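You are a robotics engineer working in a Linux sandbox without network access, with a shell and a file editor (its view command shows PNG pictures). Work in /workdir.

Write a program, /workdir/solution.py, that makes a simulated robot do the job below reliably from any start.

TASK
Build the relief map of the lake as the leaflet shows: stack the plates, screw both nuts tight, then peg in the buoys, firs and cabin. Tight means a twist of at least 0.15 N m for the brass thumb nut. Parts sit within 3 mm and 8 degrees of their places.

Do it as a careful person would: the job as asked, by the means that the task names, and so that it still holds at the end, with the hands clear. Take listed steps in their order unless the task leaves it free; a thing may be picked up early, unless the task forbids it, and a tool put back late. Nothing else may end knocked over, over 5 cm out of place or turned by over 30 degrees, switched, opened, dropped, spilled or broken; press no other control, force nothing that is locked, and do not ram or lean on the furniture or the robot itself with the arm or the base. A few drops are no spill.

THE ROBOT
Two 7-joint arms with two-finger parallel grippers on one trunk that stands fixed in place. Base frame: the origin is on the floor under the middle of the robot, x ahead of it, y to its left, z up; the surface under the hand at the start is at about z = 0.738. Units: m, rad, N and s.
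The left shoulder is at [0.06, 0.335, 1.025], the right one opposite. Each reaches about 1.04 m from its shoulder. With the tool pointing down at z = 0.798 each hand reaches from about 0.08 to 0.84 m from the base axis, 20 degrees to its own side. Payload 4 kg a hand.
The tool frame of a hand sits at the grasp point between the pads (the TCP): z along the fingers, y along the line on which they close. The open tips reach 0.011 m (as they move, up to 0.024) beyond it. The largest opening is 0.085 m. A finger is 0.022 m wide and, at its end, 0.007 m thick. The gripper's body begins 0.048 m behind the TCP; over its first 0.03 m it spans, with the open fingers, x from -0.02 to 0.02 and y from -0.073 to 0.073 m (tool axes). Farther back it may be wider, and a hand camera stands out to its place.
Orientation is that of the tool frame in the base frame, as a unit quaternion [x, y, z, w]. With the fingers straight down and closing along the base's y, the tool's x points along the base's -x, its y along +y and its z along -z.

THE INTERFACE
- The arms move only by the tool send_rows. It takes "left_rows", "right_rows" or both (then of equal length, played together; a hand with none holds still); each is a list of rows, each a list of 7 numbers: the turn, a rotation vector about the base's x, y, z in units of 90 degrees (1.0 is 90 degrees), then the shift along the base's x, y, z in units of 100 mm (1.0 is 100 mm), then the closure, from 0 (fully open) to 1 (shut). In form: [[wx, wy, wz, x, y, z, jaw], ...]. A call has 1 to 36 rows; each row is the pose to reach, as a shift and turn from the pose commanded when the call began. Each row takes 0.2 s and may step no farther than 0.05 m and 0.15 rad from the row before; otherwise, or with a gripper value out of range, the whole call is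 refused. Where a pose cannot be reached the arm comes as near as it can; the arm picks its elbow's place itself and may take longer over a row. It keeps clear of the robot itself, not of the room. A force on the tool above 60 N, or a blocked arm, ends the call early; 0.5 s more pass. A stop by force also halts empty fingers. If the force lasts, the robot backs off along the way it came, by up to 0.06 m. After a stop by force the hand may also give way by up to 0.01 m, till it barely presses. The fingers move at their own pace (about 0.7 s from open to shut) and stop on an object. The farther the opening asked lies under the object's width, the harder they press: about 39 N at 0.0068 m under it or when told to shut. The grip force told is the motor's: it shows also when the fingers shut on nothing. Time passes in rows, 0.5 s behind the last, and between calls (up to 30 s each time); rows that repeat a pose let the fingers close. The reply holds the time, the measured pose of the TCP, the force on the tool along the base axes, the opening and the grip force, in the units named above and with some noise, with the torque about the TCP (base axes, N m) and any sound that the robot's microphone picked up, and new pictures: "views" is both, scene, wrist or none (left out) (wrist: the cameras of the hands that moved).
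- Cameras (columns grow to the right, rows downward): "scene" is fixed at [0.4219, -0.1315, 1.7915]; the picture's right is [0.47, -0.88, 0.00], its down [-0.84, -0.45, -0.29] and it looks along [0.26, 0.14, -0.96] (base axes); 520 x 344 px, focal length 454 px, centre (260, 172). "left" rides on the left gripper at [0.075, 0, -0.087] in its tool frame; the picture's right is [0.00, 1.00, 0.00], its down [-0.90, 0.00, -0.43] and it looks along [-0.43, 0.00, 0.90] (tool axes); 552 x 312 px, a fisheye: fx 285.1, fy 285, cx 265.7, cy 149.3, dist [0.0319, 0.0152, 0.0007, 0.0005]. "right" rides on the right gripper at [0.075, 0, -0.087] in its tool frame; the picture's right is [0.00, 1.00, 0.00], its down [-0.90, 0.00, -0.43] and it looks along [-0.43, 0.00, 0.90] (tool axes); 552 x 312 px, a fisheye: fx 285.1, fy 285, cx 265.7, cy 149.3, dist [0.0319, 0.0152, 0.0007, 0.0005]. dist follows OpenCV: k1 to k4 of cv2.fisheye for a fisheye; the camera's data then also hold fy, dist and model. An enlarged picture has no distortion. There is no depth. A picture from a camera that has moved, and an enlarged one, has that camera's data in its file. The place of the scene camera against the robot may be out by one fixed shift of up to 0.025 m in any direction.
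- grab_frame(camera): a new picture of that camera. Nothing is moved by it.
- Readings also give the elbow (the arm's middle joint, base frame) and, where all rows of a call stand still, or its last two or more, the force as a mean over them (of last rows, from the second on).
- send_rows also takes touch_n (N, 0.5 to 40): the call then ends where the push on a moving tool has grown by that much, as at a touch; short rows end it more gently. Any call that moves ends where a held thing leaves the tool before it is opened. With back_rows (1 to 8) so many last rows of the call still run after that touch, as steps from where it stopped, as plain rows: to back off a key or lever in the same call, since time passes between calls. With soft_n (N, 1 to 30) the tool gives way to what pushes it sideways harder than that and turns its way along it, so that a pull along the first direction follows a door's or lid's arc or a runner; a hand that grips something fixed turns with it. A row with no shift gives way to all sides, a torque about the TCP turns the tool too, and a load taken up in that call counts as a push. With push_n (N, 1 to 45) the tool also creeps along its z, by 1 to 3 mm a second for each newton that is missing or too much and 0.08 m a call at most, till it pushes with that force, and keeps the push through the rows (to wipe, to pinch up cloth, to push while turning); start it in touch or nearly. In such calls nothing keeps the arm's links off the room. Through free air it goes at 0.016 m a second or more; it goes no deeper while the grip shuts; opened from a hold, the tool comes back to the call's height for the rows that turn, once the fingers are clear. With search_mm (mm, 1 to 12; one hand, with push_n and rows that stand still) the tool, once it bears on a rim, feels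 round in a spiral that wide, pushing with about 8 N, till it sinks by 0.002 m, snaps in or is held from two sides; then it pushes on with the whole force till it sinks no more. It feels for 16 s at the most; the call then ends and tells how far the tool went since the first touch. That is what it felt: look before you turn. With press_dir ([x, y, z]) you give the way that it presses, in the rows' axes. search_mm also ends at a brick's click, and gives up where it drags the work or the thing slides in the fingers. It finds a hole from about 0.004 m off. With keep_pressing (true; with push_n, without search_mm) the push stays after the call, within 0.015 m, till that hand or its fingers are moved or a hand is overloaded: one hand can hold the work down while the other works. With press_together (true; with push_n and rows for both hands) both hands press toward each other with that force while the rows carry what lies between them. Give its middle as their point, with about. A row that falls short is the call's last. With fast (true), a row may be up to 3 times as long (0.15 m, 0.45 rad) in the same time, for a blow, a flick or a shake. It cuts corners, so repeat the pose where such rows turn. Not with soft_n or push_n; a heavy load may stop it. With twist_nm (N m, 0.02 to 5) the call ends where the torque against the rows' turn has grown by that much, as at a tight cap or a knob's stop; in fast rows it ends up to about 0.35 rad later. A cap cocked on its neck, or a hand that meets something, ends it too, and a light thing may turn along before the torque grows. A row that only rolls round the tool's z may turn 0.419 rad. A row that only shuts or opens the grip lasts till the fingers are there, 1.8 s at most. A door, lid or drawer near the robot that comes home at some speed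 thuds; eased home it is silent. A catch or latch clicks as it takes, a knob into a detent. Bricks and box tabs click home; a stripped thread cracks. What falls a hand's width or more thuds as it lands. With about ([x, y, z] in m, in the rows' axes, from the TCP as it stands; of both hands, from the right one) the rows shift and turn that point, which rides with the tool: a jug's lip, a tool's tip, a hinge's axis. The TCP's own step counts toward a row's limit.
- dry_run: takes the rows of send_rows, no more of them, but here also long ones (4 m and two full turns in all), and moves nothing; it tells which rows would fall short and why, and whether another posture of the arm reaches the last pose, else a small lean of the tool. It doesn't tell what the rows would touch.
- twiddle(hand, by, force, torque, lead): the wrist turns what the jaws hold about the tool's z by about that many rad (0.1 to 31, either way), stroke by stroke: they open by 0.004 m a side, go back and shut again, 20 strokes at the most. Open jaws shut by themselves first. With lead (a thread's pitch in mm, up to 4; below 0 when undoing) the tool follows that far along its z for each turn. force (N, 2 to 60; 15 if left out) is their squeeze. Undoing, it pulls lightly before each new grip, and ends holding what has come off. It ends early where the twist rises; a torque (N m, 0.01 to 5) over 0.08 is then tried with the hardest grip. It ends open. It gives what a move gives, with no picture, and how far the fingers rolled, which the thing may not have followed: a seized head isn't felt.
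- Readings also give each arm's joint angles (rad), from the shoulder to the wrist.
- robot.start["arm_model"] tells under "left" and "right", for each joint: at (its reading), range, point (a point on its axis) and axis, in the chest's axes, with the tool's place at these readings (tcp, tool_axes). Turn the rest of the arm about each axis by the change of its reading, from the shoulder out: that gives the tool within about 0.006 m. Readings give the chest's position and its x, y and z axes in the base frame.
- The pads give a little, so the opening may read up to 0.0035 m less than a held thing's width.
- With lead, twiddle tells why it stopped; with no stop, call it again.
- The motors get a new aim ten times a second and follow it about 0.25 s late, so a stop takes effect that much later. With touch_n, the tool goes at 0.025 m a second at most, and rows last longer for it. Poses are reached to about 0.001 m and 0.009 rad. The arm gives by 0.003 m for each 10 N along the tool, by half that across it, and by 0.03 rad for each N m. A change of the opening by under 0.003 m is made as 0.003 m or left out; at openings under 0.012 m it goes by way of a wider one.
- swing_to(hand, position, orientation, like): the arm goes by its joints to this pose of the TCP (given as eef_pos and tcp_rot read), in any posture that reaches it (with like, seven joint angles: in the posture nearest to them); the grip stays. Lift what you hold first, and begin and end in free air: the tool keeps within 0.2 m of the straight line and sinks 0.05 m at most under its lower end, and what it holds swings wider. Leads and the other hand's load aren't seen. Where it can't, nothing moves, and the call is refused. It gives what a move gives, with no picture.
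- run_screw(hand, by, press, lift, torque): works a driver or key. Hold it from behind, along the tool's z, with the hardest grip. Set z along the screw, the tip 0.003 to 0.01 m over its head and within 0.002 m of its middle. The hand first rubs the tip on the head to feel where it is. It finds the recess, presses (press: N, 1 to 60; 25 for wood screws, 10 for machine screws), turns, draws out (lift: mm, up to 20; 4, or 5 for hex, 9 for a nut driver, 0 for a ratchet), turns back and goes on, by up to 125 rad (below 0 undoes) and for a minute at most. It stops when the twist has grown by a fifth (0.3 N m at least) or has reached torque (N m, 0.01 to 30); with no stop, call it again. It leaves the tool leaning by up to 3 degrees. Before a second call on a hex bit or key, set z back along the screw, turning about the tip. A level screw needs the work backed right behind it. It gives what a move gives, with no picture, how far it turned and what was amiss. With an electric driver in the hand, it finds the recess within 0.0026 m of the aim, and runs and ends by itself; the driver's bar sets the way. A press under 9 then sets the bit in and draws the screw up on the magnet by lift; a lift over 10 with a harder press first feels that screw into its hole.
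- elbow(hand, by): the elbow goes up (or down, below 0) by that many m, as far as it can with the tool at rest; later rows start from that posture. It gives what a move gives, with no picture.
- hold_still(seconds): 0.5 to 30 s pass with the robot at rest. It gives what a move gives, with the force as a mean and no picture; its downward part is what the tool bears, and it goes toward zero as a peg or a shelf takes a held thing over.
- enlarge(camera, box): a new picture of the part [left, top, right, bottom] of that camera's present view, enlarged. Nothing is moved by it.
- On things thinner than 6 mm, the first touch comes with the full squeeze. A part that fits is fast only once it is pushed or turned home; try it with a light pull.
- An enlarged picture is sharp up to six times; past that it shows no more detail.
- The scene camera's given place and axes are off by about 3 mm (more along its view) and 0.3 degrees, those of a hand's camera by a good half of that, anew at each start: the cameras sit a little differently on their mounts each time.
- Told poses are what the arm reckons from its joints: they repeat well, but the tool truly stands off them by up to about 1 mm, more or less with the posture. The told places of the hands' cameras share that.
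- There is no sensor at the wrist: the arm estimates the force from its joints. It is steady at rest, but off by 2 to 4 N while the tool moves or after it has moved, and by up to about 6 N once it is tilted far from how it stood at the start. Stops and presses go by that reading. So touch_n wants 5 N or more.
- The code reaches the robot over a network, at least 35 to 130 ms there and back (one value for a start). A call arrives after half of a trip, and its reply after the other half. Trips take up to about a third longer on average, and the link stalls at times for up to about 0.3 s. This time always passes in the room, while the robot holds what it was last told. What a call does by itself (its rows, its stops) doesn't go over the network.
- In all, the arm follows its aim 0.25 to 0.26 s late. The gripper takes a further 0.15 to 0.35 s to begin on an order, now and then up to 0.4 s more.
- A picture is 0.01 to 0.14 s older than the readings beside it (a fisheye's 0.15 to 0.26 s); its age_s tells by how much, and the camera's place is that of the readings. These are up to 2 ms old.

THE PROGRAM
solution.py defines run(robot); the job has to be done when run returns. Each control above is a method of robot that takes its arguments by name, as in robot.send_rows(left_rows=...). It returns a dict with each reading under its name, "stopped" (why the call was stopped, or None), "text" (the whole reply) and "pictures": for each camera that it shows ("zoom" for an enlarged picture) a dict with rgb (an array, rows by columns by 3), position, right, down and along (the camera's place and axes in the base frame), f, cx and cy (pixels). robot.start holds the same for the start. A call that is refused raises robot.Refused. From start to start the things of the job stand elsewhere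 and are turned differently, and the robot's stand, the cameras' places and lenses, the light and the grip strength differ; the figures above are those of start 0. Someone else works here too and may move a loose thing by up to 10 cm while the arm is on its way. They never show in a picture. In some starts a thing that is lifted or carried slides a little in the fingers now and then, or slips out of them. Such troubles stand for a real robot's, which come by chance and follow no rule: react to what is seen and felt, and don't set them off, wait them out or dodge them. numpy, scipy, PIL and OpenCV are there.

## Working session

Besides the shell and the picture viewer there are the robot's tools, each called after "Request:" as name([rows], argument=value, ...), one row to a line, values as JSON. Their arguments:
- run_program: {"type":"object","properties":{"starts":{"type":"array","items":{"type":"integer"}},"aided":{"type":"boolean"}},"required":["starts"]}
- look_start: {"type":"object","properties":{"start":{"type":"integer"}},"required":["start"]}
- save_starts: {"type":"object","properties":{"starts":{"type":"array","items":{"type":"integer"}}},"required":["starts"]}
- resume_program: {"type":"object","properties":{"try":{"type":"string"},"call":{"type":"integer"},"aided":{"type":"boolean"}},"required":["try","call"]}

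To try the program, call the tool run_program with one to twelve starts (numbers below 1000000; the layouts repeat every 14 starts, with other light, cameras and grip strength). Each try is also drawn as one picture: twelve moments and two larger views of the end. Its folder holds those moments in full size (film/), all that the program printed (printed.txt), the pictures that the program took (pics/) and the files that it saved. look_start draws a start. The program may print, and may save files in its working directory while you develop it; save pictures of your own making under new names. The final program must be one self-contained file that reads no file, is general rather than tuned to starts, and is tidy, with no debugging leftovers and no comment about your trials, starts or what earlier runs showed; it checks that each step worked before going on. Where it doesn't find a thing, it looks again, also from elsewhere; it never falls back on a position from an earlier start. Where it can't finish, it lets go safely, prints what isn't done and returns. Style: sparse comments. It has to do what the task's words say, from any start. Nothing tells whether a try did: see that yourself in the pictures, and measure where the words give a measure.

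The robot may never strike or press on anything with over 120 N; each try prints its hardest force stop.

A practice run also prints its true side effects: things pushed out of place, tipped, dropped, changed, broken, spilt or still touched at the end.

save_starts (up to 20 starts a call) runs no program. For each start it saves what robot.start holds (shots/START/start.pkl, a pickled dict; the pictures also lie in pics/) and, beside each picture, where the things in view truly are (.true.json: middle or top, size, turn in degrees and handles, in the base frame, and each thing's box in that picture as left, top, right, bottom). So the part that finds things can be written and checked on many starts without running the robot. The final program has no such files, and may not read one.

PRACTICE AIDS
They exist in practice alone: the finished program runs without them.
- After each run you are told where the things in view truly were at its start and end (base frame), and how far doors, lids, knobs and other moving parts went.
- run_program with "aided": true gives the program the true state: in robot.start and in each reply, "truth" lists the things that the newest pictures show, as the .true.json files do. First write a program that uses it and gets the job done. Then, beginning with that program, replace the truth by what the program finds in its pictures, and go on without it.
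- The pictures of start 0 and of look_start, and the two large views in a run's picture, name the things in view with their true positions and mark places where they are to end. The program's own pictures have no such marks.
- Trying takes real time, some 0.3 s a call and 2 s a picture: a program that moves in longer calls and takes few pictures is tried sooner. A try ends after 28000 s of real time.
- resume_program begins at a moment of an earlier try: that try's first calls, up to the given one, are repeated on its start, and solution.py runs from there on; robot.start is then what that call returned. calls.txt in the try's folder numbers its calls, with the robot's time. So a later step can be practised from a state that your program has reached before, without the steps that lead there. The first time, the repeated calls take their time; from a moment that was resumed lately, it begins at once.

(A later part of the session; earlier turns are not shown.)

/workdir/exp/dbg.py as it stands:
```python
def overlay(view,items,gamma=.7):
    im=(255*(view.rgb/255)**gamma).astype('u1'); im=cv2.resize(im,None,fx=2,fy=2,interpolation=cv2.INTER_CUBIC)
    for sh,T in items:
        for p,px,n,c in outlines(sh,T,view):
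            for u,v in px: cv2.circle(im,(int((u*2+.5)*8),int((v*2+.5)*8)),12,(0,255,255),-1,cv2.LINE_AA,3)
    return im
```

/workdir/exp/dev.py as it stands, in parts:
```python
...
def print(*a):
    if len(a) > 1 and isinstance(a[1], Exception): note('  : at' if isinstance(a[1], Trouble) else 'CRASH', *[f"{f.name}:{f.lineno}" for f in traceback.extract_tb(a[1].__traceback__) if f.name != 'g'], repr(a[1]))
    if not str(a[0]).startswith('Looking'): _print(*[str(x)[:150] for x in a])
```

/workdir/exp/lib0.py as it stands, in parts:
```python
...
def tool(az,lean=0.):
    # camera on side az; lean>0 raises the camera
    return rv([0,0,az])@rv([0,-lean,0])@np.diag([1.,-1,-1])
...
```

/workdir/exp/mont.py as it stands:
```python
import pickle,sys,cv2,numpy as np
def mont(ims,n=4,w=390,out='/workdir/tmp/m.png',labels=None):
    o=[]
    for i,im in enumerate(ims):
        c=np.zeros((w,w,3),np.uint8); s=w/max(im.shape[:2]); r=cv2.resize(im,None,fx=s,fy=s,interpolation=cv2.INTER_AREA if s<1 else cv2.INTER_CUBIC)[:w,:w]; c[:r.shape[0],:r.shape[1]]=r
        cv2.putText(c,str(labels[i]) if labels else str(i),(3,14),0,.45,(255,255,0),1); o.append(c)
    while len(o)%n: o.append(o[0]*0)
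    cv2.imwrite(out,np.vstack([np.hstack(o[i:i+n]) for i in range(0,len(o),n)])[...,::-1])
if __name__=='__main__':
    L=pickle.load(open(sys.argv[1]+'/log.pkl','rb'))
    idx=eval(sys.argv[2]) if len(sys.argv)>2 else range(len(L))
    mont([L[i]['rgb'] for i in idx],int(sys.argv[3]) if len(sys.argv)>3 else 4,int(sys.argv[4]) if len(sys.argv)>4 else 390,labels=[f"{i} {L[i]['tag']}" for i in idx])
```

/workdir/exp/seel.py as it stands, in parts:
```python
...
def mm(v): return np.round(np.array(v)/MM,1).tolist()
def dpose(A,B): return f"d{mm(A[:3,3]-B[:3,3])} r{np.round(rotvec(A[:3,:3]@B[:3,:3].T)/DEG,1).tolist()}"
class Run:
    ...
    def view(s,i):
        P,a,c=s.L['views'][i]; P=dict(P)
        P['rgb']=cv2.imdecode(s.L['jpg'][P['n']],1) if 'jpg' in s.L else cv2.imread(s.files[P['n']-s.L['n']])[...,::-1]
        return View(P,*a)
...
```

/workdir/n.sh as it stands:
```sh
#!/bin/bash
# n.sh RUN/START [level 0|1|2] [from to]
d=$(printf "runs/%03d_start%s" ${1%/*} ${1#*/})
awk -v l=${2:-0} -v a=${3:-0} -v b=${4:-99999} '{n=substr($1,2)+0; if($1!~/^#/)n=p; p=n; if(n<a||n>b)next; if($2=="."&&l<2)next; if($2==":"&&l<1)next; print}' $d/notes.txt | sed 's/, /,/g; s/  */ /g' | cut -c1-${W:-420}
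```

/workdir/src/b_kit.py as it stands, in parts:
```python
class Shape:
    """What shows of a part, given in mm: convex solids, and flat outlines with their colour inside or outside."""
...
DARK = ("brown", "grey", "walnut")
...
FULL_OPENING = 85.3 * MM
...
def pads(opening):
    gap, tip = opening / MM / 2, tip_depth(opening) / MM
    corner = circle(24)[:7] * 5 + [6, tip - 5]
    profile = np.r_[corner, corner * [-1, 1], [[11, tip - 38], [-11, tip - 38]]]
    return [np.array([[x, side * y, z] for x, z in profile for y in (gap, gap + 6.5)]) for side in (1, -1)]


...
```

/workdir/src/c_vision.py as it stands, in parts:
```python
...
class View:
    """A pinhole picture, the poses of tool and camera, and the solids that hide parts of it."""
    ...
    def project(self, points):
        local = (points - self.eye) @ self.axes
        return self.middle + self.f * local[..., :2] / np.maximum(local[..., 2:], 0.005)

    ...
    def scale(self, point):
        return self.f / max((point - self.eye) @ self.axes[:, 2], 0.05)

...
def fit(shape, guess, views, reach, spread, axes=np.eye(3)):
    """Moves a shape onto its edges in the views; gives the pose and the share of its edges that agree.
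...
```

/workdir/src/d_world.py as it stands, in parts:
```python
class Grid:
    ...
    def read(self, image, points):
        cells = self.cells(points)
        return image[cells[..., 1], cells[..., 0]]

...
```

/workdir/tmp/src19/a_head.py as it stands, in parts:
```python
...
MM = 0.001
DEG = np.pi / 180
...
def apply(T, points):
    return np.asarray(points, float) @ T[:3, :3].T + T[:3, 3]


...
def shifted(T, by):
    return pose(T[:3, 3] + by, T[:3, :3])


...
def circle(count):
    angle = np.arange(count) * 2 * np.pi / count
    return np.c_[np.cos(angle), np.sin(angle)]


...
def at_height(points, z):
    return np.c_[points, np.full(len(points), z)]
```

```bash
cd /workdir && W=230 ./n.sh 21/46 2 262 337
```

```text
#262 . l rows11 {'touch_n': 10} t 480.7 [653.1,292.4,807.7] F [1.0,-1.3,1.2] T [0.32,0.49,0.35] w 20.7 40.6 
#262 . JOINTS [0.6,0.8,0.5,2.0,-0.2,-0.1,-0.4] [0.4,0.1,0.5,0.0,0.9,0.3,-1.1]
#262 press 0.0012 10 = 0.0004 0s
#263 : fit 88 fit_near_hand nut [105] q0.65 d[0.5,0.1,0.0] r[0.0,0.0,-0.0]
#263 : fit 89 fit_near_hand nut [105] q0.67 d[0.4,0.1,0.0] r[0.0,0.0,0.0]
#264 . l rows16 {'twist_nm': 0.35} t 485.1 [658.3,307.0,807.7] F [-1.9,-1.5,-2.5] T [0.22,-0.16,0.2] w 20.7 40.8 
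#264 . JOINTS [-0.9,1.4,-1.4,1.6,1.0,0.8,0.6] [-0.6,0.5,-1.4,-0.0,2.1,-0.0,-1.5]
#265 . l rows2 t 486.2 [657.8,306.5,807.3] F [-0.9,-1.6,-1.0] T [0.1,-0.08,0.21] w 26.1 0.1 
#265 . JOINTS [-0.9,1.4,-1.4,1.6,1.0,0.8,0.6] [-0.6,0.5,-1.4,-0.0,2.1,-0.0,-1.5]
#266 . l rows11 t 489.0 [658.4,306.6,857.1] F [-0.5,-1.6,0.2] T [0.31,0.07,-0.03] w 26.1 0.1 
#266 . JOINTS [-0.9,1.3,-1.4,1.5,0.9,0.8,0.6] [-0.6,0.5,-1.4,-0.0,1.9,-0.0,-1.4]
#267 . l rows21 t 493.8 [662.8,264.2,853.3] F [2.2,-0.3,-2.5] T [0.2,0.17,0.24] w 85.0 0.0 
#267 . JOINTS [0.7,0.8,0.6,1.9,0.1,0.0,-0.8] [0.4,0.1,0.6,0.0,1.7,0.4,-1.8]
#269 . l rows8 t 496.1 [643.1,320.4,853.0] F [0.9,1.4,-1.2] T [0.06,0.09,-0.12] w 85.0 0.0 
#269 . JOINTS [0.6,0.7,0.6,2.0,0.2,-0.1,-0.7] [0.4,0.1,0.6,0.0,1.4,0.3,-1.5]
#270 : fit 90 fit_board green [106,107] q0.99 d[-0.6,0.4,0.0] r[0.0,0.0,0.4]
#270 : fit 91 refine_seated nut [106,107] q0.98 d[-0.7,-0.2,-0.1] r[0.0,-0.0,0.1]
#271 . l rows18 t 501.0 [656.1,267.4,852.8] F [0.4,-2.7,-1.0] T [0.55,0.17,0.04] w 85.0 0.1 
#273 . l rows8 t 503.3 [665.6,325.9,852.5] F [1.4,-1.6,-2.5] T [0.39,0.18,0.04] w 85.0 0.0 
#274 : fit 92 fit_board green [108,109] q1.00 d[-0.1,0.3,-0.4] r[-0.0,0.0,-0.1]
#274 : fit 93 refine_seated nut [108,109] q1.00 d[-0.0,-0.2,-1.6] r[-0.0,-0.0,0.0]
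#275 . l rows18 t 508.1 [663.3,295.5,842.0] F [1.6,-1.4,1.0] T [0.39,0.4,0.11] w 29.3 0.1 
#276 . l rows14 {'touch_n': 12} t 511.4 [662.6,295.7,802.3] F [0.6,-1.5,-0.2] T [0.31,0.18,0.27] w 29.3 0.1 
#277 . l rows2 t 512.8 [662.9,295.6,802.4] F [1.8,-1.9,-0.5] T [0.27,0.19,0.23] w 20.7 40.8 
#278 . l rows28 {'twist_nm': 0.35} t 519.0 [663.8,298.5,802.0] F [1.5,-0.8,-2.2] T [0.18,0.33,0.0] w 20.7 41.0 
#279 . l rows2 t 520.3 [663.8,298.5,802.1] F [1.6,-0.6,-2.5] T [0.13,0.3,0.02] w 29.6 0.0 
#280 . l rows31 t 527.1 [662.8,295.4,801.9] F [1.1,-0.7,-1.3] T [0.27,0.29,0.0] w 29.6 0.0 
#281 . l rows2 t 528.7 [662.9,295.3,802.0] F [1.8,-0.8,-0.9] T [0.25,0.32,-0.03] w 20.3 40.6 
#282 . l rows28 {'twist_nm': 0.35} t 538.4 [663.3,298.3,801.6] F [2.6,-2.5,-0.9] T [0.36,0.36,0.01] w 20.3 41.2 
#283 . l rows2 t 540.6 [663.5,298.3,801.9] F [1.8,-2.4,-1.1] T [0.47,0.41,0.02] w 29.3 0.1 
#284 . l rows31 t 547.3 [663.1,295.5,802.0] F [-0.4,-2.7,-1.6] T [0.53,0.04,0.06] w 29.3 0.1 
#285 . l rows2 t 548.9 [663.2,295.5,802.1] F [-0.3,-2.6,-1.5] T [0.52,0.04,0.05] w 20.7 40.6 
#286 . l rows28 {'twist_nm': 0.35} t 555.8 [663.4,298.7,801.7] F [1.1,-3.3,0.0] T [0.64,0.27,0.04] w 20.7 41.0 
#287 . l rows2 t 558.0 [663.7,298.7,802.0] F [2.0,-1.9,-0.1] T [0.31,0.43,0.1] w 29.6 0.1 
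#288 . l rows31 t 564.8 [663.0,296.0,802.1] F [-0.2,-1.8,-1.2] T [0.31,0.05,-0.02] w 29.6 0.0 
#289 . l rows2 t 566.3 [663.0,296.0,802.3] F [-0.5,-1.7,-0.9] T [0.32,0.02,0.0] w 20.7 40.9 
#290 . l rows28 {'twist_nm': 0.35} t 574.1 [663.2,297.6,801.9] F [0.6,-5.5,-0.8] T [0.55,0.3,0.05] w 20.7 40.7 
#291 . l rows2 t 575.5 [663.8,298.4,801.6] F [1.6,-3.8,-1.4] T [0.55,0.35,0.04] w 29.3 0.1 
#292 . l rows31 t 582.3 [663.2,295.5,802.0] F [1.0,-0.5,-0.6] T [0.26,0.32,0.07] w 29.3 0.0 
#293 . l rows2 t 583.8 [662.8,295.7,802.1] F [-0.5,-0.2,0.4] T [0.26,0.39,0.05] w 20.7 40.7 
#294 . l rows28 {'twist_nm': 0.35} t 591.6 [664.1,298.3,801.7] F [1.2,-3.9,-0.5] T [0.65,0.28,0.13] w 20.7 41.3 
#295 . l rows2 t 593.7 [663.9,298.4,802.4] F [1.8,-2.0,-0.7] T [0.4,0.4,0.03] w 28.9 0.0 
#296 . l rows31 t 600.5 [663.0,295.1,802.4] F [0.7,-0.3,-0.7] T [0.15,0.33,0.05] w 28.9 0.1 
#297 . l rows2 t 601.8 [663.1,295.1,802.5] F [1.0,-0.3,-0.5] T [0.14,0.31,0.05] w 20.3 40.5 
#298 . l rows28 {'twist_nm': 0.35} t 608.0 [663.7,299.4,802.3] F [1.1,-0.4,0.4] T [0.58,0.07,0.14] w 20.7 40.1 
#299 . l rows2 t 609.4 [663.8,298.5,802.1] F [1.5,-3.8,0.9] T [0.59,0.29,0.07] w 29.3 0.1 
#300 . l rows31 t 616.1 [662.9,295.1,802.0] F [1.3,-0.8,-1.1] T [0.19,0.31,0.04] w 29.3 0.0 
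#301 . l rows2 t 617.5 [662.9,295.2,802.2] F [1.1,-0.7,-0.8] T [0.22,0.34,0.06] w 20.7 41.3 
#302 . l rows28 {'twist_nm': 0.35} t 624.1 [663.5,299.2,802.2] F [0.9,0.6,-0.1] T [0.11,0.22,0.01] w 20.7 40.9 
#303 . l rows2 t 625.5 [663.6,298.6,801.9] F [1.5,-0.9,-0.3] T [0.18,0.33,0.02] w 28.9 0.2 
#304 . l rows31 t 632.2 [663.2,295.6,802.3] F [-0.6,-3.1,0.5] T [0.53,0.06,-0.09] w 28.9 0.1 
#305 . l rows2 t 633.8 [663.1,295.6,802.4] F [-0.9,-3.2,0.6] T [0.56,0.01,-0.09] w 20.7 40.4 
#306 . l rows28 {'twist_nm': 0.35} t 642.0 [663.5,298.4,801.9] F [-0.3,-2.9,-0.2] T [0.48,0.0,0.02] w 20.7 41.1 
#307 . l rows2 t 643.8 [663.5,298.3,801.9] F [-0.2,-3.2,-0.4] T [0.49,0.0,0.01] w 29.6 0.1 
#308 . l rows31 t 650.6 [663.4,295.4,802.1] F [0.7,-0.7,0.0] T [0.14,0.23,0.05] w 29.6 0.0 
#309 . l rows2 t 651.9 [663.1,295.5,802.4] F [-0.5,0.2,0.9] T [0.05,0.23,0.04] w 20.3 40.8 
#310 . l rows28 {'twist_nm': 0.35} t 658.1 [663.7,298.6,801.9] F [-0.1,-2.3,-0.3] T [0.44,-0.01,-0.04] w 20.3 41.3 
#311 . l rows2 t 659.5 [663.7,298.6,801.9] F [-0.1,-2.6,-0.6] T [0.42,-0.01,-0.03] w 29.6 0.1 
#312 . l rows31 t 666.3 [662.8,295.5,802.4] F [2.2,-2.3,-0.7] T [0.41,0.42,0.09] w 29.6 0.1 
#313 . l rows2 t 667.9 [662.9,295.3,802.3] F [2.6,-2.9,-0.7] T [0.47,0.34,0.08] w 20.7 40.6 
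#314 . l rows28 {'twist_nm': 0.35} t 674.0 [663.3,299.0,801.9] F [1.4,-2.6,-0.2] T [0.47,0.21,-0.03] w 20.7 40.4 
#315 . l rows2 t 675.4 [663.2,299.0,801.9] F [1.3,-2.8,-0.4] T [0.46,0.22,-0.03] w 28.9 0.0 
#316 . l rows31 t 682.2 [663.2,295.7,802.3] F [1.1,-3.6,-2.3] T [0.54,0.26,0.08] w 28.9 0.1 
#317 . l rows2 t 683.6 [663.0,295.7,802.3] F [0.7,-3.4,-2.0] T [0.54,0.29,0.08] w 20.7 40.5 
#318 . l rows28 {'twist_nm': 0.35} t 689.8 [663.7,298.3,801.3] F [1.7,-1.7,-0.8] T [0.27,0.27,-0.09] w 20.7 40.7 
#319 . l rows2 t 691.1 [663.7,298.3,801.3] F [1.8,-1.8,-0.9] T [0.28,0.28,-0.07] w 29.6 0.1 
#320 . l rows31 t 697.9 [663.4,295.3,801.7] F [0.8,-1.0,-0.6] T [0.13,0.2,0.11] w 29.6 0.1 
#321 . l rows6 t 699.7 [662.8,295.4,832.1] F [0.8,-1.0,-0.1] T [0.18,0.23,-0.1] w 29.6 0.1 
#322 . l rows18 t 703.9 [655.6,267.8,851.8] F [1.6,-1.0,-0.6] T [0.29,0.36,0.05] w 85.0 0.1 
#324 . l rows8 t 706.2 [666.6,326.6,851.9] F [2.7,-2.2,-1.2] T [0.45,0.41,0.1] w 85.0 0.1 
#325 : fit 94 fit_board green [110,111] q1.00 d[-0.1,0.3,0.7] r[0.0,-0.0,0.1]
#325 : fit 95 refine_seated nut [110,111] q0.97 d[0.2,-0.0,-1.5] r[-0.0,-0.0,-0.0]
#326 . l rows8 t 709.0 [663.5,296.6,849.9] F [1.4,-1.6,-1.1] T [0.33,0.38,0.04] w 28.5 0.0 
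#327 . l rows15 {'touch_n': 12} t 712.5 [662.9,296.7,809.7] F [1.9,-3.5,-0.5] T [0.63,0.33,0.1] w 28.5 0.0 
#328 . l rows2 t 713.9 [663.1,296.9,810.0] F [1.3,-3.4,-0.7] T [0.58,0.32,0.09] w 20.7 40.8 
#329 . l rows6 {'twist_nm': 0.25} t 715.7 [663.1,297.0,809.9] F [2.4,-2.1,-1.7] T [0.44,0.44,0.03] w 20.7 40.6 
#330 . l rows2 t 717.1 [663.1,297.0,809.9] F [2.4,-1.9,-1.9] T [0.44,0.43,0.05] w 29.3 0.0 
#331 . l rows9 t 719.4 [663.1,296.8,809.8] F [0.6,-0.3,-0.7] T [0.04,0.17,-0.04] w 29.3 0.0 
#332 . l rows8 t 721.6 [663.4,297.9,809.5] F [2.4,-0.8,-0.9] T [0.22,0.32,0.11] w 29.3 0.0 
#333 . l twiddle {'by': 0.5,'torque': 0.2233} t 727.1 [663.3,297.0,809.8] F [2.4,-1.0,-1.9] T [0.18,0.5,0.13] w 31.6 0.1 
#333 . TEXT {'left_mean force': [2.36,-0.99,-2.2],'right_mean force': [0.38,0.92,-0.51],'fingers rolled': 0.506,'strokes': 1}
#333 roll 0.5000 0.2233 = False 0s
#334 . l rows8 t 729.3 [663.5,297.0,810.0] F [0.9,-0.9,-0.6] T [0.13,0.24,0.01] w 28.5 0.1 
#335 . l rows2 t 731.0 [664.4,296.9,814.4] F [0.5,-2.3,-2.0] T [0.44,0.2,0.13] w 0.0 32.3 stopped in row 1 (left hand): the held thing left the tool; the commanded pose is now the measured one
#335 . TEXT {'left_mean force': [0.73,-1.51,1.38],'right_mean force': [0.49,1.18,-0.63],"left joints allow a turn about the tool's z of": [3.491,-3.665],'stopped in row 1 (left hand)': 'the held thing left the tool; the commanded 
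#335 TROUBLE the fingers missed the nut
#335 : at run:1901 screw:1863 tighten:1844 turn_nut:1819 Trouble('the fingers missed the nut')
#335 RECOVER
#336 . l rows2 t 732.4 [664.6,296.7,814.6] F [1.0,-2.0,-1.8] T [0.32,0.29,0.14] w 5.9 0.3 
#337 . l rows5 t 734.0 [664.8,296.8,829.0] F [2.5,-1.9,-0.8] T [0.3,0.52,0.02] w 5.9 0.0 
```

```bash
cd /workdir && for s in 42 44 45 46 47 49 50 52; do echo == $s; grep -E "twiddle|roll |missed|rows6 .'twist|held thing|refine_seated nut" runs/021_start$s/notes.txt | grep -v TEXT | grep -v ": at" | sed -E 's/ F \[.*T \[[^]]*\]//; s/, /,/g; s/  */ /g; s/stopped in row.*left the tool.*/POP/; s/\{[^}]*\}//; s/ t [0-9.]+//' | awk '{ if($3=="fit"){printf "\n%s fit %s %s | ",$1,$8,$9} else if($2=="roll"){printf "%s ",$NF=="0s"?$(NF-1):$NF} else if($4=="rows6"){split($5,a,","); printf "z%s w%s ",a[3],$7} else if($0~/POP/){split($5,a,",");printf "POP z%s ",a[3]} }' | cut -c1-400 | head -${N:-9}; echo; done
```

```text
== 42

#256 fit q1.00 d[-0.1,-0.7,-0.2] | 
#261 fit q1.00 d[0.0,-0.1,-1.7] | 
#312 fit q0.99 d[-0.9,-0.4,-1.5] | z813.0] w20.8 False z813.1] w20.8 False z813.5] w20.8 False z812.9] w20.8 False z813.0] w20.8 False 
#377 fit q1.00 d[0.0,0.0,-2.1] | z813.1] w20.8 False z813.2] w20.8 False z817.8] w0.0 False z813.4] w20.8 True z813.0] w20.8 False z813.1] w20.8 False z812.7] w20.8 True z817.4] w0.0 False POP z817.7] 
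#463 fit q1.00 d[1.3,1.1,-2.3] | POP z817.7] 
#493 fit q1.00 d[-0.1,0.0,-2.4] | z812.6] w20.8 False z812.1] w20.8 True z812.9] w20.8 False z812.4] w20.8 True z812.7] w20.8 True z812.5] w20.8 False z812.8] w20.8 False 
#572 fit q0.99 d[0.0,0.1,-2.7] | z817.6] w0.0 True z817.5] w0.0 True POP z817.5] 
#616 fit q0.99 d[0.1,-0.0,-2.3] | z817.6] w0.0 False z812.8] w20.8 True z813.0] w20.8 True 

== 44

#345 fit q1.00 d[-0.3,0.3,0.1] | 
#350 fit q1.00 d[0.3,-0.3,-1.4] | 
#401 fit q1.00 d[-0.1,0.1,-1.4] | z825.4] w20.7 False z825.2] w20.7 False z825.1] w20.7 False z825.1] w20.7 False z825.0] w20.7 False z824.7] w20.7 False z825.2] w20.7 True z824.4] w20.7 True z825.0] w20.7 False 
#494 fit q1.00 d[0.1,0.1,-1.7] | 
#524 fit q0.99 d[0.0,-0.0,-1.7] | 
#554 fit q0.99 d[0.2,-0.1,-1.5] | 
#584 fit q0.98 d[-0.2,0.1,-1.4] | z824.8] w20.7 True z824.5] w20.7 False z824.5] w20.7 False z824.8] w20.7 False z824.2] w20.7 False z824.4] w20.7 True z824.5] w20.7 True z824.3] w20.7 True 
#647 fit q1.00 d[-0.1,0.1,-1.4] | 

== 45
POP z838.7] POP z POP z840.9] POP z 
#284 fit q1.00 d[-0.4,0.1,0.1] | 
#289 fit q1.00 d[-0.2,-0.1,-1.6] | 
#340 fit q1.00 d[-0.3,-1.0,-1.5] | z823.6] w20.9 False z823.5] w20.9 False z823.8] w20.9 False z823.8] w20.9 False z828.1] w0.0 False 
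#405 fit q1.00 d[-0.1,0.0,-2.1] | 
#435 fit q0.99 d[-0.0,0.0,-2.1] | z828.1] w0.0 True 
#472 fit q0.98 d[0.1,-0.0,-2.0] | z823.6] w20.9 False 
#509 fit q0.99 d[-0.0,0.1,-2.1] | 
#539 fit q0.99 d[-0.1,0.1,-2.3] | z828.1] w0.0 False 

== 46

#270 fit q0.98 d[-0.7,-0.2,-0.1] | 
#274 fit q1.00 d[-0.0,-0.2,-1.6] | 
#325 fit q0.97 d[0.2,-0.0,-1.5] | z809.9] w20.7 False POP z814.4] 
#362 fit q1.00 d[-0.0,-0.1,-1.6] | z814.5] w0.0 False 
#399 fit q0.99 d[0.0,0.0,-1.6] | 
#429 fit q0.99 d[-0.0,-0.0,-1.7] | 
#459 fit q0.99 d[-0.0,0.0,-1.8] | z810.0] w20.7 False z810.1] w20.7 False z809.5] w20.7 False 
#510 fit q0.96 d[-0.0,-0.0,-2.0] | z814.0] w0.0 False 

== 47

#296 fit q1.00 d[-0.2,-0.7,-0.3] | 
#301 fit q1.00 d[-0.1,-0.0,-1.8] | 
#356 fit q0.98 d[-0.1,-0.0,-1.5] | z809.5] w20.7 False z809.8] w20.7 False z809.7] w20.7 False 
#407 fit q1.00 d[-0.0,-0.1,-1.8] | 
#437 fit q0.99 d[-0.0,0.1,-2.0] | 
#467 fit q0.99 d[0.1,-0.0,-1.9] | z810.3] w20.7 False z809.9] w20.7 False 
#531 fit q1.00 d[0.0,-0.1,-1.8] | 
#561 fit q1.00 d[-0.2,0.1,-2.1] | z810.1] w20.7 False 

== 49

#296 fit q1.00 d[0.1,0.1,-0.2] | 
#301 fit q0.99 d[-0.1,0.1,-1.9] | 
#352 fit q1.00 d[0.1,-0.0,-1.6] | z813.0] w20.8 False z812.8] w20.8 False z813.2] w20.8 False z813.1] w20.8 False z812.3] w20.8 False z813.2] w20.8 True z813.4] w20.8 False z813.2] w20.8 True z813.0] w20.8 True z813.3] w20.8 False z812.5] w20.8 True z813.2] w20.8 False z812.6] w20.8 False z813.3] w20.8 False z813.1] w20.8 True z813.2] w20.8 True z813.2] w20.8 True 
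#478 fit q1.00 d[0.2,0.2,-1.6] | 
#506 fit q0.99 d[0.1,0.1,0.9] | 
#512 fit q1.00 d[0.0,0.1,-0.8] | 
#591 fit q1.00 d[0.0,-0.0,-0.6] | z811.9] w20.8 False z812.0] w20.8 False z812.2] w20.8 False z811.5] w20.8 False z812.3] w20.8 False z812.0] w20.8 False z812.3] w20.8 True z812.3] w20.8 True z811.3] w20.8 True 
#661 fit q1.00 d[0.1,-0.0,-0.7] | 

== 50

#298 fit q0.98 d[0.4,0.2,0.6] | 
#303 fit q0.97 d[0.3,-0.1,-1.7] | 
#354 fit q1.00 d[-0.4,0.1,-1.9] | z814.3] w20.8 False z813.7] w20.8 False z813.1] w20.8 False z814.2] w20.8 False z814.0] w20.8 False z814.2] w20.8 False 
#426 fit q0.98 d[0.1,0.1,-2.4] | 
#456 fit q0.98 d[-0.0,-0.1,-2.3] | z813.4] w20.8 False 
#493 fit q0.98 d[-0.1,-0.0,-2.4] | 
#523 fit q1.00 d[-0.1,0.0,-2.6] | z813.6] w20.8 False 
#560 fit q0.99 d[0.2,0.1,-2.5] | 

== 52
POP z840.8] POP z 
#267 fit q0.99 d[-0.7,-0.6,-1.2] | 
#272 fit q1.00 d[0.1,-0.2,-1.5] | 
#323 fit q1.00 d[0.2,0.1,-1.3] | z824.2] w20.8 False 
#360 fit q1.00 d[-0.0,-0.2,-1.5] | z824.7] w20.8 False 
#397 fit q1.00 d[-0.2,0.1,-1.6] | z824.1] w20.8 False z825.2] w20.8 False z824.0] w20.8 False z824.3] w20.8 False z824.4] w20.8 False 
#462 fit q1.00 d[0.3,-0.2,-1.8] | 
#492 fit q0.99 d[-0.0,-0.0,-1.9] | POP z828.9] 
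#522 fit q0.99 d[-0.1,0.0,-2.1] | POP z828.9] 
```

```bash
cd /workdir && cat exp/see.py; cat exp/seel.py; grep -n "refine_part\|refine_seated" runs/021_start46/notes.txt | grep nut | head -5 | cut -c1-150
```

```text
exec(open('/workdir/exp/seel.py').read())
A=[a for a in sys.argv[1:] if a!='L']; r=Run(A[0]); ims=[];lab=[]
SHAPES['pads']=Shape([(p,DARK) for p in pads(FULL_OPENING)])
if A[1][0]=='v':
    for j in eval(A[1][1:]):
        v=r.view(j); F={f[0]:f for f in r.L['fits'] if j in f[3]}; ims.append(overlay(v,[(SHAPES[f[0]],f[2]) for f in F.values()])); lab.append(f'v{j}')
        if 'L' in sys.argv: ims.append(labim(v)); lab.append('')
else:
  for i in eval(A[1]):
    name,g,T,vs,a,k=r.L['fits'][i]; v=r.view(vs[-1]); ims.append(overlay(v,[(SHAPES[name],T)])); lab.append(f'f{i} v{vs[-1]} {name}')
    if 'L' in sys.argv: ims.append(labim(v)); lab.append('')
mont(ims,int(A[2]) if len(A)>2 else min(4,len(ims)),int(A[3]) if len(A)>3 else 350,labels=lab)
import pickle,time,sys,glob,os; sys.path.insert(0,"/workdir/exp")
for n in sorted(os.listdir('/workdir/src')): exec(compile(open(f'/workdir/src/{n}').read(),f'src/{n}','exec'))
exec(open('/workdir/exp/dbg.py').read())
from mont import mont
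np.set_printoptions(suppress=True,linewidth=200)
pal={'wood':(200,170,120),'purple':(120,0,200),'blue':(0,80,255),'teal':(0,220,220),'green':(100,220,60),'fir':(0,90,0),'red':(255,0,0),'white':(255,255,255),'yellow':(255,255,0),'brass':(255,160,0),'knurl':(255,0,255),'walnut':(110,60,40),'brown':(60,30,0),'patch':(0,0,90),'grey':(110,110,110)}
PAL=np.array([pal.get(c[0],(0,0,0)) for c in COLOURS],'u1')
def mm(v): return np.round(np.array(v)/MM,1).tolist()
def dpose(A,B): return f"d{mm(A[:3,3]-B[:3,3])} r{np.round(rotvec(A[:3,:3]@B[:3,:3].T)/DEG,1).tolist()}"
class Run:
    def __init__(s,r):
        s.dir=r if os.path.isdir(r) else glob.glob('/workdir/runs/%03d_start%s'%(int(r.split('/')[0]),r.split('/')[1]))[0]
        s.L=pickle.load(open(s.dir+'/log.pkl','rb')); s.files=sorted(glob.glob(s.dir+'/pics/*_zoom.png'),key=lambda f:int(os.path.basename(f).split('_')[0]))
    def view(s,i):
        P,a,c=s.L['views'][i]; P=dict(P)
        P['rgb']=cv2.imdecode(s.L['jpg'][P['n']],1) if 'jpg' in s.L else cv2.imread(s.files[P['n']-s.L['n']])[...,::-1]
        return View(P,*a)
    def refit(s,i):
        name,g,T,vs,a,k=s.L['fits'][i]; return fit(SHAPES[name],g,[s.view(v) for v in vs],*a,**k)
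def labim(v): return (PAL[v.labels]*(1-.6*v.hidden[...,None])).astype('u1')
import zlib
def fake_job(blob=None):
    job=Job.__new__(Job); job.world=World(.738); job.random=np.random.default_rng(0); job.tight=set(); job.setbacks=Counter(); job.arms=[]
    for side,sg in (('left',1),('right',-1)):
        a=Arm.__new__(Arm); a.side=side; a.sign=sg; a.shoulder=np.array([.06,.335*sg,1.025]); a.load=None; job.arms.append(a)
    if blob:
        S=pickle.loads(zlib.decompress(blob)); w=job.world; vars(w).update(S['w'])
        w.boards={k:Thing(k,T) for k,T in S['boards'].items()}; w.loose=[Thing(*p) for p in S['loose']]; w.fitted={k:Thing(*p) for k,p in S['fitted'].items()}; job.tight=S['tight']
    return job
_d=open('/workdir/exp/dev.py').read(); exec(_d[_d.index('def desc'):_d.index('def trace')])
295:#247   : fit 80 refine_part nut [98, 99] q1.00 d[-0.0, -0.0, -0.4] r[0.0, -0.0, -0.0]
296:#247  refine_part nut@[753, -224, 729] (,) =  1s
334:#270   : fit 91 refine_seated nut [106, 107] q0.98 d[-0.7, -0.2, -0.1] r[0.0, -0.0, 0.1]
338:#274   : fit 93 refine_seated nut [108, 109] q1.00 d[-0.0, -0.2, -1.6] r[-0.0, -0.0, 0.0]
389:#325   : fit 95 refine_seated nut [110, 111] q0.97 d[0.2, -0.0, -1.5] r[-0.0, -0.0, -0.0]
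```

```bash
cd /workdir && sed -i 's/job.setbacks=Counter(); job.arms/job.setbacks=Counter(); job.wound=Counter(); job.arms/' exp/seel.py && cat > tmp/a.py <<'E'
exec(open('/workdir/exp/seel.py').read())
ims=[];lab=[]
for R in ('21/46','21/49'):
    r=Run(R)
    F=[(i,f) for i,f in enumerate(r.L['fits']) if f[0]=='nut' and len(f[3])==2]
    G=[(i,f) for i,f in enumerate(r.L['fits']) if f[0]=='green' and len(f[3])==2]
    print(R,[(i,mm(f[2][2,3])) for i,f in F],[(i,mm(f[2][2,3]+.008)) for i,f in G][:10])
    for i,(name,g,T,vs,a,k) in (F[0],F[1],F[3],F[-1]):
        v=r.view(vs[-1]); c=v.project(apply(T,[0,0,.007])); s=int(.02*v.scale(T[:3,3])); z=340/(2*s)
        M=np.array([[z,0,170-z*c[0]],[0,z,170-z*c[1]]]); im=cv2.warpAffine(np.uint8(v.rgb),M,(340,340),flags=cv2.INTER_CUBIC)
        for zz,rr in ((14,10.45),(2,10.7)):
            for p in v.project(apply(T,at_height(circle(24)*rr,zz)*MM)): cv2.circle(im,tuple(np.int32(M@np.r_[p,1]).tolist()),1,(255,0,0),-1)
        ims.append(im); lab.append(f'{R} f{i}')
mont(ims,4,340,labels=lab)
E
python3 tmp/a.py
```

```text
21/46 [(80, 729.2), (91, 781.8), (93, 776.5), (95, 775.7), (102, 775.6), (109, 775.9), (116, 775.8), (123, 775.3), (130, 774.9)] [(74, 738.7), (79, 776.7), (82, 776.4), (90, 776.5), (92, 776.0), (94, 776.7), (101, 776.8), (108, 777.0), (115, 777.0), (122, 776.5)]
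21/49 [(87, 733.8), (95, 786.3), (97, 780.3), (99, 779.7), (101, 778.3), (102, 733.3), (113, 786.5), (115, 780.2), (117, 780.1), (119, 778.5)] [(76, 742.9), (81, 742.6), (86, 780.5), (89, 780.4), (94, 780.9), (96, 779.7), (98, 779.7), (100, 779.9), (104, 780.8), (112, 781.0)]
```

View /workdir/tmp/m.png

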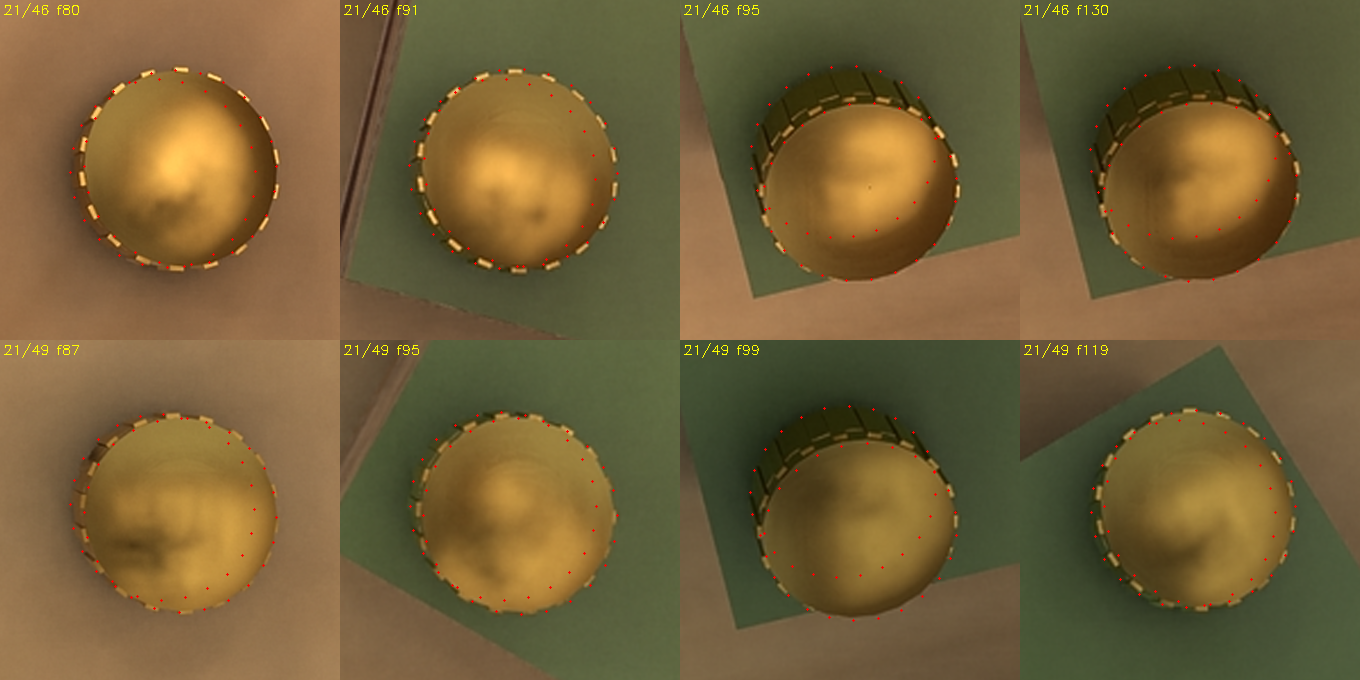

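```bash
cd /workdir && grep -h "fingers rolled" runs/021_start4[49]/notes.txt | sed -E "s/.*'fingers rolled': ([0-9.-]+), 'strokes': ([0-9]+)(.*)/\1 \2 \3/" | awk '{printf "%s/%s%s ",$1,$2,(NF>3?"T":"")}'; echo; W=260 ./n.sh 21/43 1 178 252 | grep -v search_board
```

```text
0.506/1 0.506/1 0.506/1 0.0/0 0.506/1 0.506/1 0.175/2 0.279/2 0.017/1 0.017/2 0.506/1 0.506/1 0.506/2 0.017/1 0.035/2 0.017/2 0.035/2 0.506/1 0.506/1 0.506/1 0.506/1 0.506/1 0.506/1 0.506/1 0.0/0 0.035/2 0.017/2 0.0/1 0.017/2 0.017/1 0.035/2 0.017/2 0.017/2 0.506/1 0.506/1 0.506/1 0.506/1 0.506/1 0.14/2 0.506/1 0.0/2 0.017/2 0.506/2 0.0/2 0.506/1 0.506/1 0.506/1 0.017/2 0.367/2 0.017/2 0.506/1 0.506/1 0.506/1 0.506/1 0.506/1 0.506/1 0.035/2 0.035/2 0.035/2 
#181 : fit 56 fit_board rack [67,68] q1.00 d[-2.6,1.1,-5.2] r[-0.0,0.0,-0.1]
#182 : fit 57 fit_near_hand yellow [69] q0.75 d[-1.8,0.3,0.2] r[-0.6,0.4,-0.0]
#182 : fit 58 fit_near_hand yellow [69] q0.63 d[-1.8,0.2,0.2] r[-0.7,0.5,-0.0]
#185 : fit 59 fit_near_hand yellow [70] q0.89 d[0.0,0.5,-0.0] r[0.8,-0.4,-0.0]
#186 press 0.0012 10 = 0.0021 0s
#188 : fit 60 fit_near_hand yellow [71] q0.80 d[-0.0,0.0,0.0] r[0.1,0.1,0.0]
#190 : fit 61 fit_near_hand yellow [72] q0.81 d[-0.0,-0.0,0.0] r[0.1,0.1,0.0]
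#191 press 0.0012 10 = 0.0021 0s
#193 : fit 62 fit_near_hand yellow [73] q0.83 d[-0.0,0.0,-0.0] r[0.1,0.1,0.0]
#195 : fit 63 fit_near_hand yellow [74] q0.83 d[-0.0,0.1,-0.0] r[0.1,0.1,0.0]
#196 press 0.0012 10 = 0.0021 0s
#198 : fit 64 fit_near_hand yellow [75] q0.83 d[-0.0,0.0,0.0] r[0.0,0.0,-0.0]
#200 : fit 65 fit_near_hand yellow [76] q0.86 d[-0.0,-0.0,0.0] r[0.0,0.0,-0.0]
#201 press 0.0012 10 = 0.0060 0s
#203 : fit 66 fit_near_hand yellow [77] q0.86 d[-0.0,0.0,-0.0] r[-0.0,0.0,-0.0]
#205 : fit 67 fit_near_hand yellow [78] q0.83 d[-0.0,-0.0,0.0] r[0.0,0.0,-0.0]
#206 press 0.0012 10 = 0.0053 0s
#208 : fit 68 fit_near_hand yellow [79] q0.83 d[-0.0,0.0,-0.0] r[-0.0,0.0,-0.0]
#210 : fit 69 fit_near_hand yellow [80] q0.89 d[0.0,-0.0,0.0] r[-0.0,-0.0,-0.0]
#211 press 0.0012 10 = 0.0053 0s
#213 : fit 70 fit_near_hand yellow [81] q0.83 d[-0.0,0.0,0.0] r[0.0,-0.0,0.0]
#215 : fit 71 fit_near_hand yellow [82] q0.86 d[0.0,0.0,-0.0] r[0.0,-0.0,0.0]
#216 press 0.0012 10 = 0.0022 0s
#218 : fit 72 fit_near_hand yellow [83] q0.89 d[-0.0,-0.0,0.0] r[-0.1,0.0,-0.0]
#220 : fit 73 fit_near_hand yellow [84] q0.83 d[-0.0,-0.0,-0.0] r[-0.0,0.0,-0.0]
#221 press 0.0012 10 = 0.0062 0s
#223 : fit 74 fit_near_hand yellow [85] q0.83 d[-0.0,-0.0,0.0] r[0.0,-0.0,-0.0]
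#223 TROUBLE the yellow buoy does not go in
#223 : at run:1901 stack:1742 clear_away:1726 put:1714 enter:1681 Trouble('the yellow buoy does not go in')
#223 RECOVER
#228 press 0.0010 6 = -0.0002 0s
#231 : state 7
#251 : fit 75 fit_board green [86,87,88,89,90,91,92,93,94,95,96,97] q0.73 d[-0.1,-0.1,-0.1] r[0.0,0.1,-0.0]
#251 : fit 76 fit_board teal [86,87,88,89,90,91,92,93,94,95,96,97] q0.88 d[1.7,0.6,0.2] r[-0.0,-0.0,-0.1]
#251 : fit 77 fit_board rack [86,87,88,89,90,91,92,93,94,95,96,97] q0.80 d[2.9,-3.3,4.3] r[-0.4,0.2,0.2]
#251 : fit 78 fit_board leaflet [86,87,88,89,90,91,92,93,94,95,96,97] q0.74 d[-0.2,-0.4,1.6] r[-0.4,0.4,-0.1]
#251 survey = () 7s
#251 : state 8
#251 world 0.7425 purple@[725,117,756] blue@[725,116,764] teal@[725,116,772] green@[766,-129,736] base@[724,117,744] rack@[523,121,740] leaflet@[864,208,741] white@[543,113,747] white@[568,226,749]tilt90 cabin@[423,-29,743] red@[828,122,743] red@[538,380,749]t
#251 STACK green
#251 plan green@[766,-129,736] () = 1s
#251 plan green@[766,-129,736] () (white@[543,113,747],white@[568,226,749]tilt90,cabin@[423,-29,743],red@[828,122,743],red@[538,380,749]tilt90,yellow@[572,0,743],yellow@[652,316,749]tilt90,fir@[625,109,743],fir@[621,-96,743],fir@[633,-34,743],nut@[672,-321,743
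#251 HAUL green@[766,-129,736]
#251 TROUBLE the green plate is out of reach
#251 : at run:1901 stack:1744 fetch:1632 haul:1605 haul:1366 Trouble('the green plate is out of reach')
#251 RECOVER
```

```bash
cd /workdir && grep -H calibrate runs/021_start*/notes.txt | awk '{print substr($1,15,2),$8,$9,$10,$11}' | paste - - - - ; W=200 ./n.sh 21/43 1 20 181 | grep -E "fit_board|refine_part |world|TAKE" | grep -v "fit.*refine_part" | cut -c1-150
```

```text
42 q0.90 d[-1.2, 0.2, -0.5]	42 q0.88 d[-0.0, 0.0, 0.0]	42 q0.91 d[0.1, 1.8, -3.1]	42 q0.90 d[-0.0, -0.0, -0.0]
43 q0.33 d[1.3, -0.8, -1.5]	43 q0.43 d[-0.7, 0.2, -0.8]	43 q1.00 d[-0.5, 0.3, -0.8]	43 q1.00 d[-0.0, 0.0, -0.0]
44 q0.71 d[1.7, 0.0, -0.4]	44 q0.75 d[0.0, -0.0, 0.0]	44 q0.69 d[0.6, 0.9, -1.4]	44 q0.73 d[0.0, 0.0, -0.0]
45 q1.00 d[-0.5, -0.8, 1.4]	45 q1.00 d[-0.0, -0.0, -0.0]	45 q0.97 d[-0.4, -1.1, 0.2]	45 q0.97 d[-0.0, -0.0, 0.0]
46 q0.88 d[-0.1, 1.0, -1.2]	46 q0.88 d[-0.0, 0.0, -0.0]	46 q0.87 d[-1.4, -1.0, -2.1]	46 q0.87 d[-0.0, -0.0, -0.0]
47 q0.75 d[1.2, 0.3, 1.2]	47 q0.75 d[0.0, 0.0, 0.0]	47 q0.76 d[2.8, 0.9, 0.8]	47 q0.75 d[0.0, 0.0, 0.0]
48 q0.72 d[0.8, 1.5, 1.2]	48 q0.72 d[0.0, 0.0, 0.0]	48 q0.80 d[-1.5, -0.1, 0.4]	48 q0.75 d[-0.0, 0.0, 0.0]
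49 q0.69 d[0.3, 0.2, -2.3]	49 q0.73 d[-0.0, -0.0, -0.0]	49 q0.73 d[-0.7, -1.4, -1.6]	49 q0.73 d[-0.0, -0.0, -0.0]
50 q0.82 d[1.1, 0.4, -0.4]	50 q0.81 d[-0.0, -0.0, 0.0]	50 q0.68 d[-0.2, 0.4, -2.1]	50 q0.70 d[0.0, 0.0, -0.0]
52 q0.85 d[1.7, 0.0, 0.8]	52 q0.88 d[0.0, -0.0, 0.0]	52 q0.85 d[0.4, 0.1, -0.9]	52 q0.88 d[0.0, -0.0, -0.0]
#26 world 0.7397 purple@[774,362,742] blue@[454,-157,737] teal@[537,373,742] green@[766,-129,736] base@[724,117,742] rack@[523,124,741] leaflet@[864,2
#30 : fit 19 fit_board base [18,19] q0.91 d[-1.1,-0.5,0.8] r[-0.0,0.0,0.1]
#34 : fit 20 fit_board purple [20,21] q1.00 d[-0.7,-0.9,-0.2] r[-0.2,-0.1,-0.0]
#34 TAKE purple@[773,361,742] [left c1.5 g0.1 w52 h-94 l0 -> base [679,107] h-92 l-0]
#54 : fit 25 fit_board purple [26,27] q0.97 d[-0.0,-0.3,0.5] r[-0.2,-0.2,0.5]
#58 refine_part cabin@[516,-144,748] (,) = 1s
#58 TAKE cabin@[516,-144,748] [left c0.3 g0.2 w22 h-16 l5 -> table [419,-29] h-45 l5]
#75 : fit 29 fit_board blue [32,33] q1.00 d[1.2,-3.0,4.0] r[-0.0,-0.1,0.1]
#75 TAKE blue@[455,-160,741] [left c0.5 g0.0 w50 h17 l0 -> table [494,-169] h-75 l0]
#93 : fit 32 fit_board purple [36,37] q0.97 d[0.2,0.2,0.3] r[-0.0,-0.0,0.0]
#93 : fit 33 fit_board posts [36,37] q1.00 d[-0.4,0.2,-0.0] r[0.0,0.0,-0.0]
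#97 : fit 34 fit_board blue [38,39] q1.00 d[0.4,-0.2,0.6] r[-0.2,-0.1,-0.0]
#97 TAKE blue@[451,-180,742] [left c1.1 g0.7 w41 h-75 l0 -> base [673,111] h-92 l-0]
#117 : fit 39 fit_board blue [44,45] q0.97 d[0.4,-1.0,-0.1] r[-0.2,-0.3,0.1]
#121 refine_part white@[582,302,749] (,) = 1s
#121 TAKE white@[582,302,749] [left c0.3 g0.3 w12 h-1 l0 -> rack [543,116] h-22 l-0]
#130 : fit 42 fit_board rack [49,50] q1.00 d[-0.9,-0.3,0.2] r[0.0,-0.0,0.1]
#142 : fit 46 fit_board blue [54,55] q0.96 d[0.0,-0.1,0.2] r[-0.1,-0.0,-0.0]
#142 : fit 47 fit_board posts [54,55] q0.93 d[-0.3,-0.1,-0.0] r[-0.0,-0.0,-0.0]
#146 : fit 48 fit_board teal [56,57] q0.97 d[-1.4,-0.7,-0.6] r[-0.0,0.2,0.0]
#146 TAKE teal@[536,372,742] [left c1.7 g0.3 w27 h-102 l-5 -> base [666,107] h-92 l-5]
#166 : fit 53 fit_board teal [62,63] q0.95 d[0.3,-0.7,-0.3] r[-0.2,-0.0,0.0]
#171 refine_part yellow@[830,-203,744] (,) = 1s
#171 TAKE yellow@[830,-203,744] [right c0.6 g0.5 w12 h15 l20 -> rack [533,206] h53 l20]
#181 : fit 56 fit_board rack [67,68] q1.00 d[-2.6,1.1,-5.2] r[-0.0,0.0,-0.1]
```

```bash
cd /workdir && python3 exp/see.py 21/43 "[0,1]" L 4 380
```

```text
(no output)
```

View /workdir/tmp/m.png

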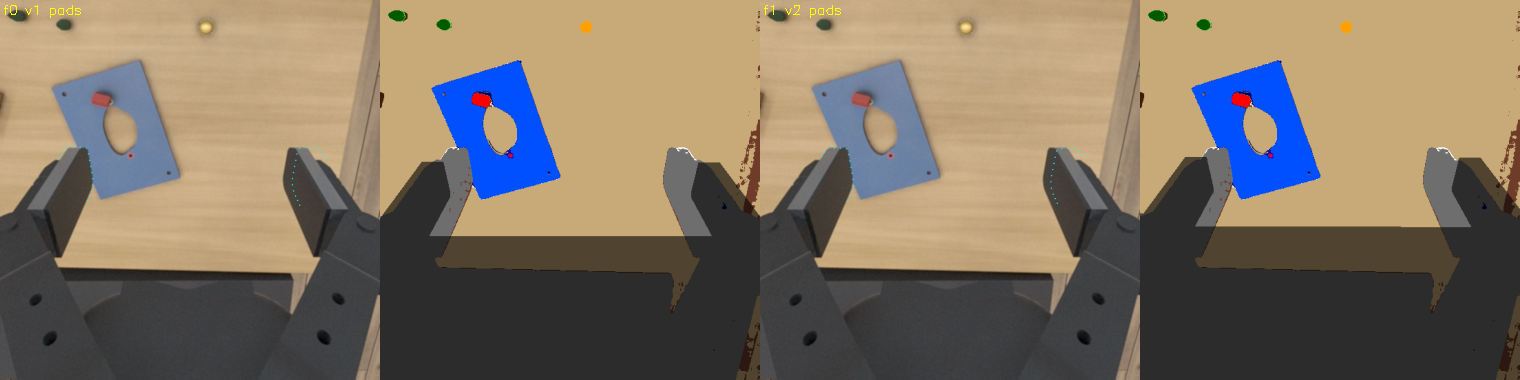

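```bash
cd /workdir && cat > tmp/a.py <<'E'
exec(open('/workdir/exp/seel.py').read())
shape=Shape([(p,DARK+("patch",)) for p in pads(FULL_OPENING)])
ims=[]
for R,idx in (('21/43',1),('21/49',1),('21/50',10)):
    r=Run(R); P,a,c=r.L['views'][idx]; P=dict(P); P['rgb']=r.view(idx).rgb; tool,mount0,bal,hand=a
    best=(0,)
    for off in [(0,0,0),(0,3,0),(0,-3,0),(0,0,4),(0,0,-4),(3,0,0),(-3,0,0)]:
        mount=shifted(mount0,np.array(off)*MM)
        for reach in (5*MM,5*MM,1.5*MM):
            v=View(P,tool,mount,bal,hand)
            seen,q=fit(shape,tool,[v],reach,[3*MM]*3+[.05*DEG]*3); mount=inverse(seen)@tool@mount
        print(R,off,round(q,2),dpose(mount,mount0))
        if q>best[0]: best=(q,v,seen)
    ims.append(cv2.resize(overlay(best[1],[(shape,best[2])])[180:360],None,fx=2.5,fy=2.5))
cv2.imwrite('tmp/m.png',np.vstack(ims)[...,::-1])
E
python3 tmp/a.py; grep -m3 "w 8" runs/021_start43/notes.txt | cut -c1-170
```

```text
21/43 (0, 0, 0) 0.52 d[0.4, 0.1, -3.9] r[-0.0, 0.0, 0.0]
21/43 (0, 3, 0) 0.62 d[1.1, 2.1, -4.9] r[-0.0, 0.0, 0.0]
21/43 (0, -3, 0) 0.53 d[-0.1, -0.2, -3.1] r[-0.0, 0.0, 0.0]
21/43 (0, 0, 4) 0.19 d[0.1, 0.1, 0.4] r[0.0, 0.0, -0.0]
21/43 (0, 0, -4) 0.96 d[2.3, 1.3, -6.8] r[-0.0, 0.0, 0.0]
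21/43 (3, 0, 0) 0.96 d[2.3, 1.3, -6.8] r[-0.0, 0.0, 0.0]
21/43 (-3, 0, 0) 0.35 d[-1.3, -1.0, -1.2] r[-0.0, 0.0, 0.0]
21/49 (0, 0, 0) 0.73 d[0.1, 0.2, -2.3] r[-0.0, -0.0, 0.0]
21/49 (0, 3, 0) 0.73 d[0.1, 0.2, -2.3] r[-0.0, -0.0, 0.0]
21/49 (0, -3, 0) 0.73 d[0.1, 0.2, -2.3] r[-0.0, -0.0, 0.0]
21/49 (0, 0, 4) 0.73 d[0.1, 0.2, -2.3] r[-0.0, -0.0, 0.0]
21/49 (0, 0, -4) 0.73 d[0.1, 0.2, -2.3] r[-0.0, -0.0, 0.0]
21/49 (3, 0, 0) 0.73 d[0.1, 0.2, -2.3] r[-0.0, -0.0, 0.0]
21/49 (-3, 0, 0) 0.73 d[0.1, 0.2, -2.3] r[-0.0, -0.0, 0.0]
21/50 (0, 0, 0) 0.7 d[0.6, 0.4, -2.1] r[-0.0, 0.0, 0.0]
21/50 (0, 3, 0) 0.7 d[0.6, 0.4, -2.1] r[-0.0, 0.0, 0.0]
21/50 (0, -3, 0) 0.7 d[0.6, 0.4, -2.1] r[-0.0, -0.0, 0.0]
21/50 (0, 0, 4) 0.7 d[0.6, 0.4, -2.1] r[-0.0, -0.0, 0.0]
21/50 (0, 0, -4) 0.7 d[0.6, 0.4, -2.1] r[-0.0, 0.0, 0.0]
21/50 (3, 0, 0) 0.7 d[0.6, 0.4, -2.1] r[-0.0, -0.0, 0.0]
21/50 (-3, 0, 0) 0.7 d[0.6, 0.4, -2.1] r[-0.0, 0.0, 0.0]
#1   . l rows2  t 1.0 [471.2, 270.3, 1055.6] F [0.1, -0.1, 0.2] T [-0.06, 0.01, -0.05] w 85.1 0.1 
#2   . r rows2  t 2.0 [533.6, -103.6, 1012.2] F [0.5, 0.0, -0.3] T [-0.02, 0.06, 0.02] w 85.1 0.0 
#3   . r swing_to  t 10.2 [560.4, -269.8, 1070.1] F [-0.9, -1.2, 0.3] T [0.13, -0.05, -0.02] w 85.1 0.2 
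```

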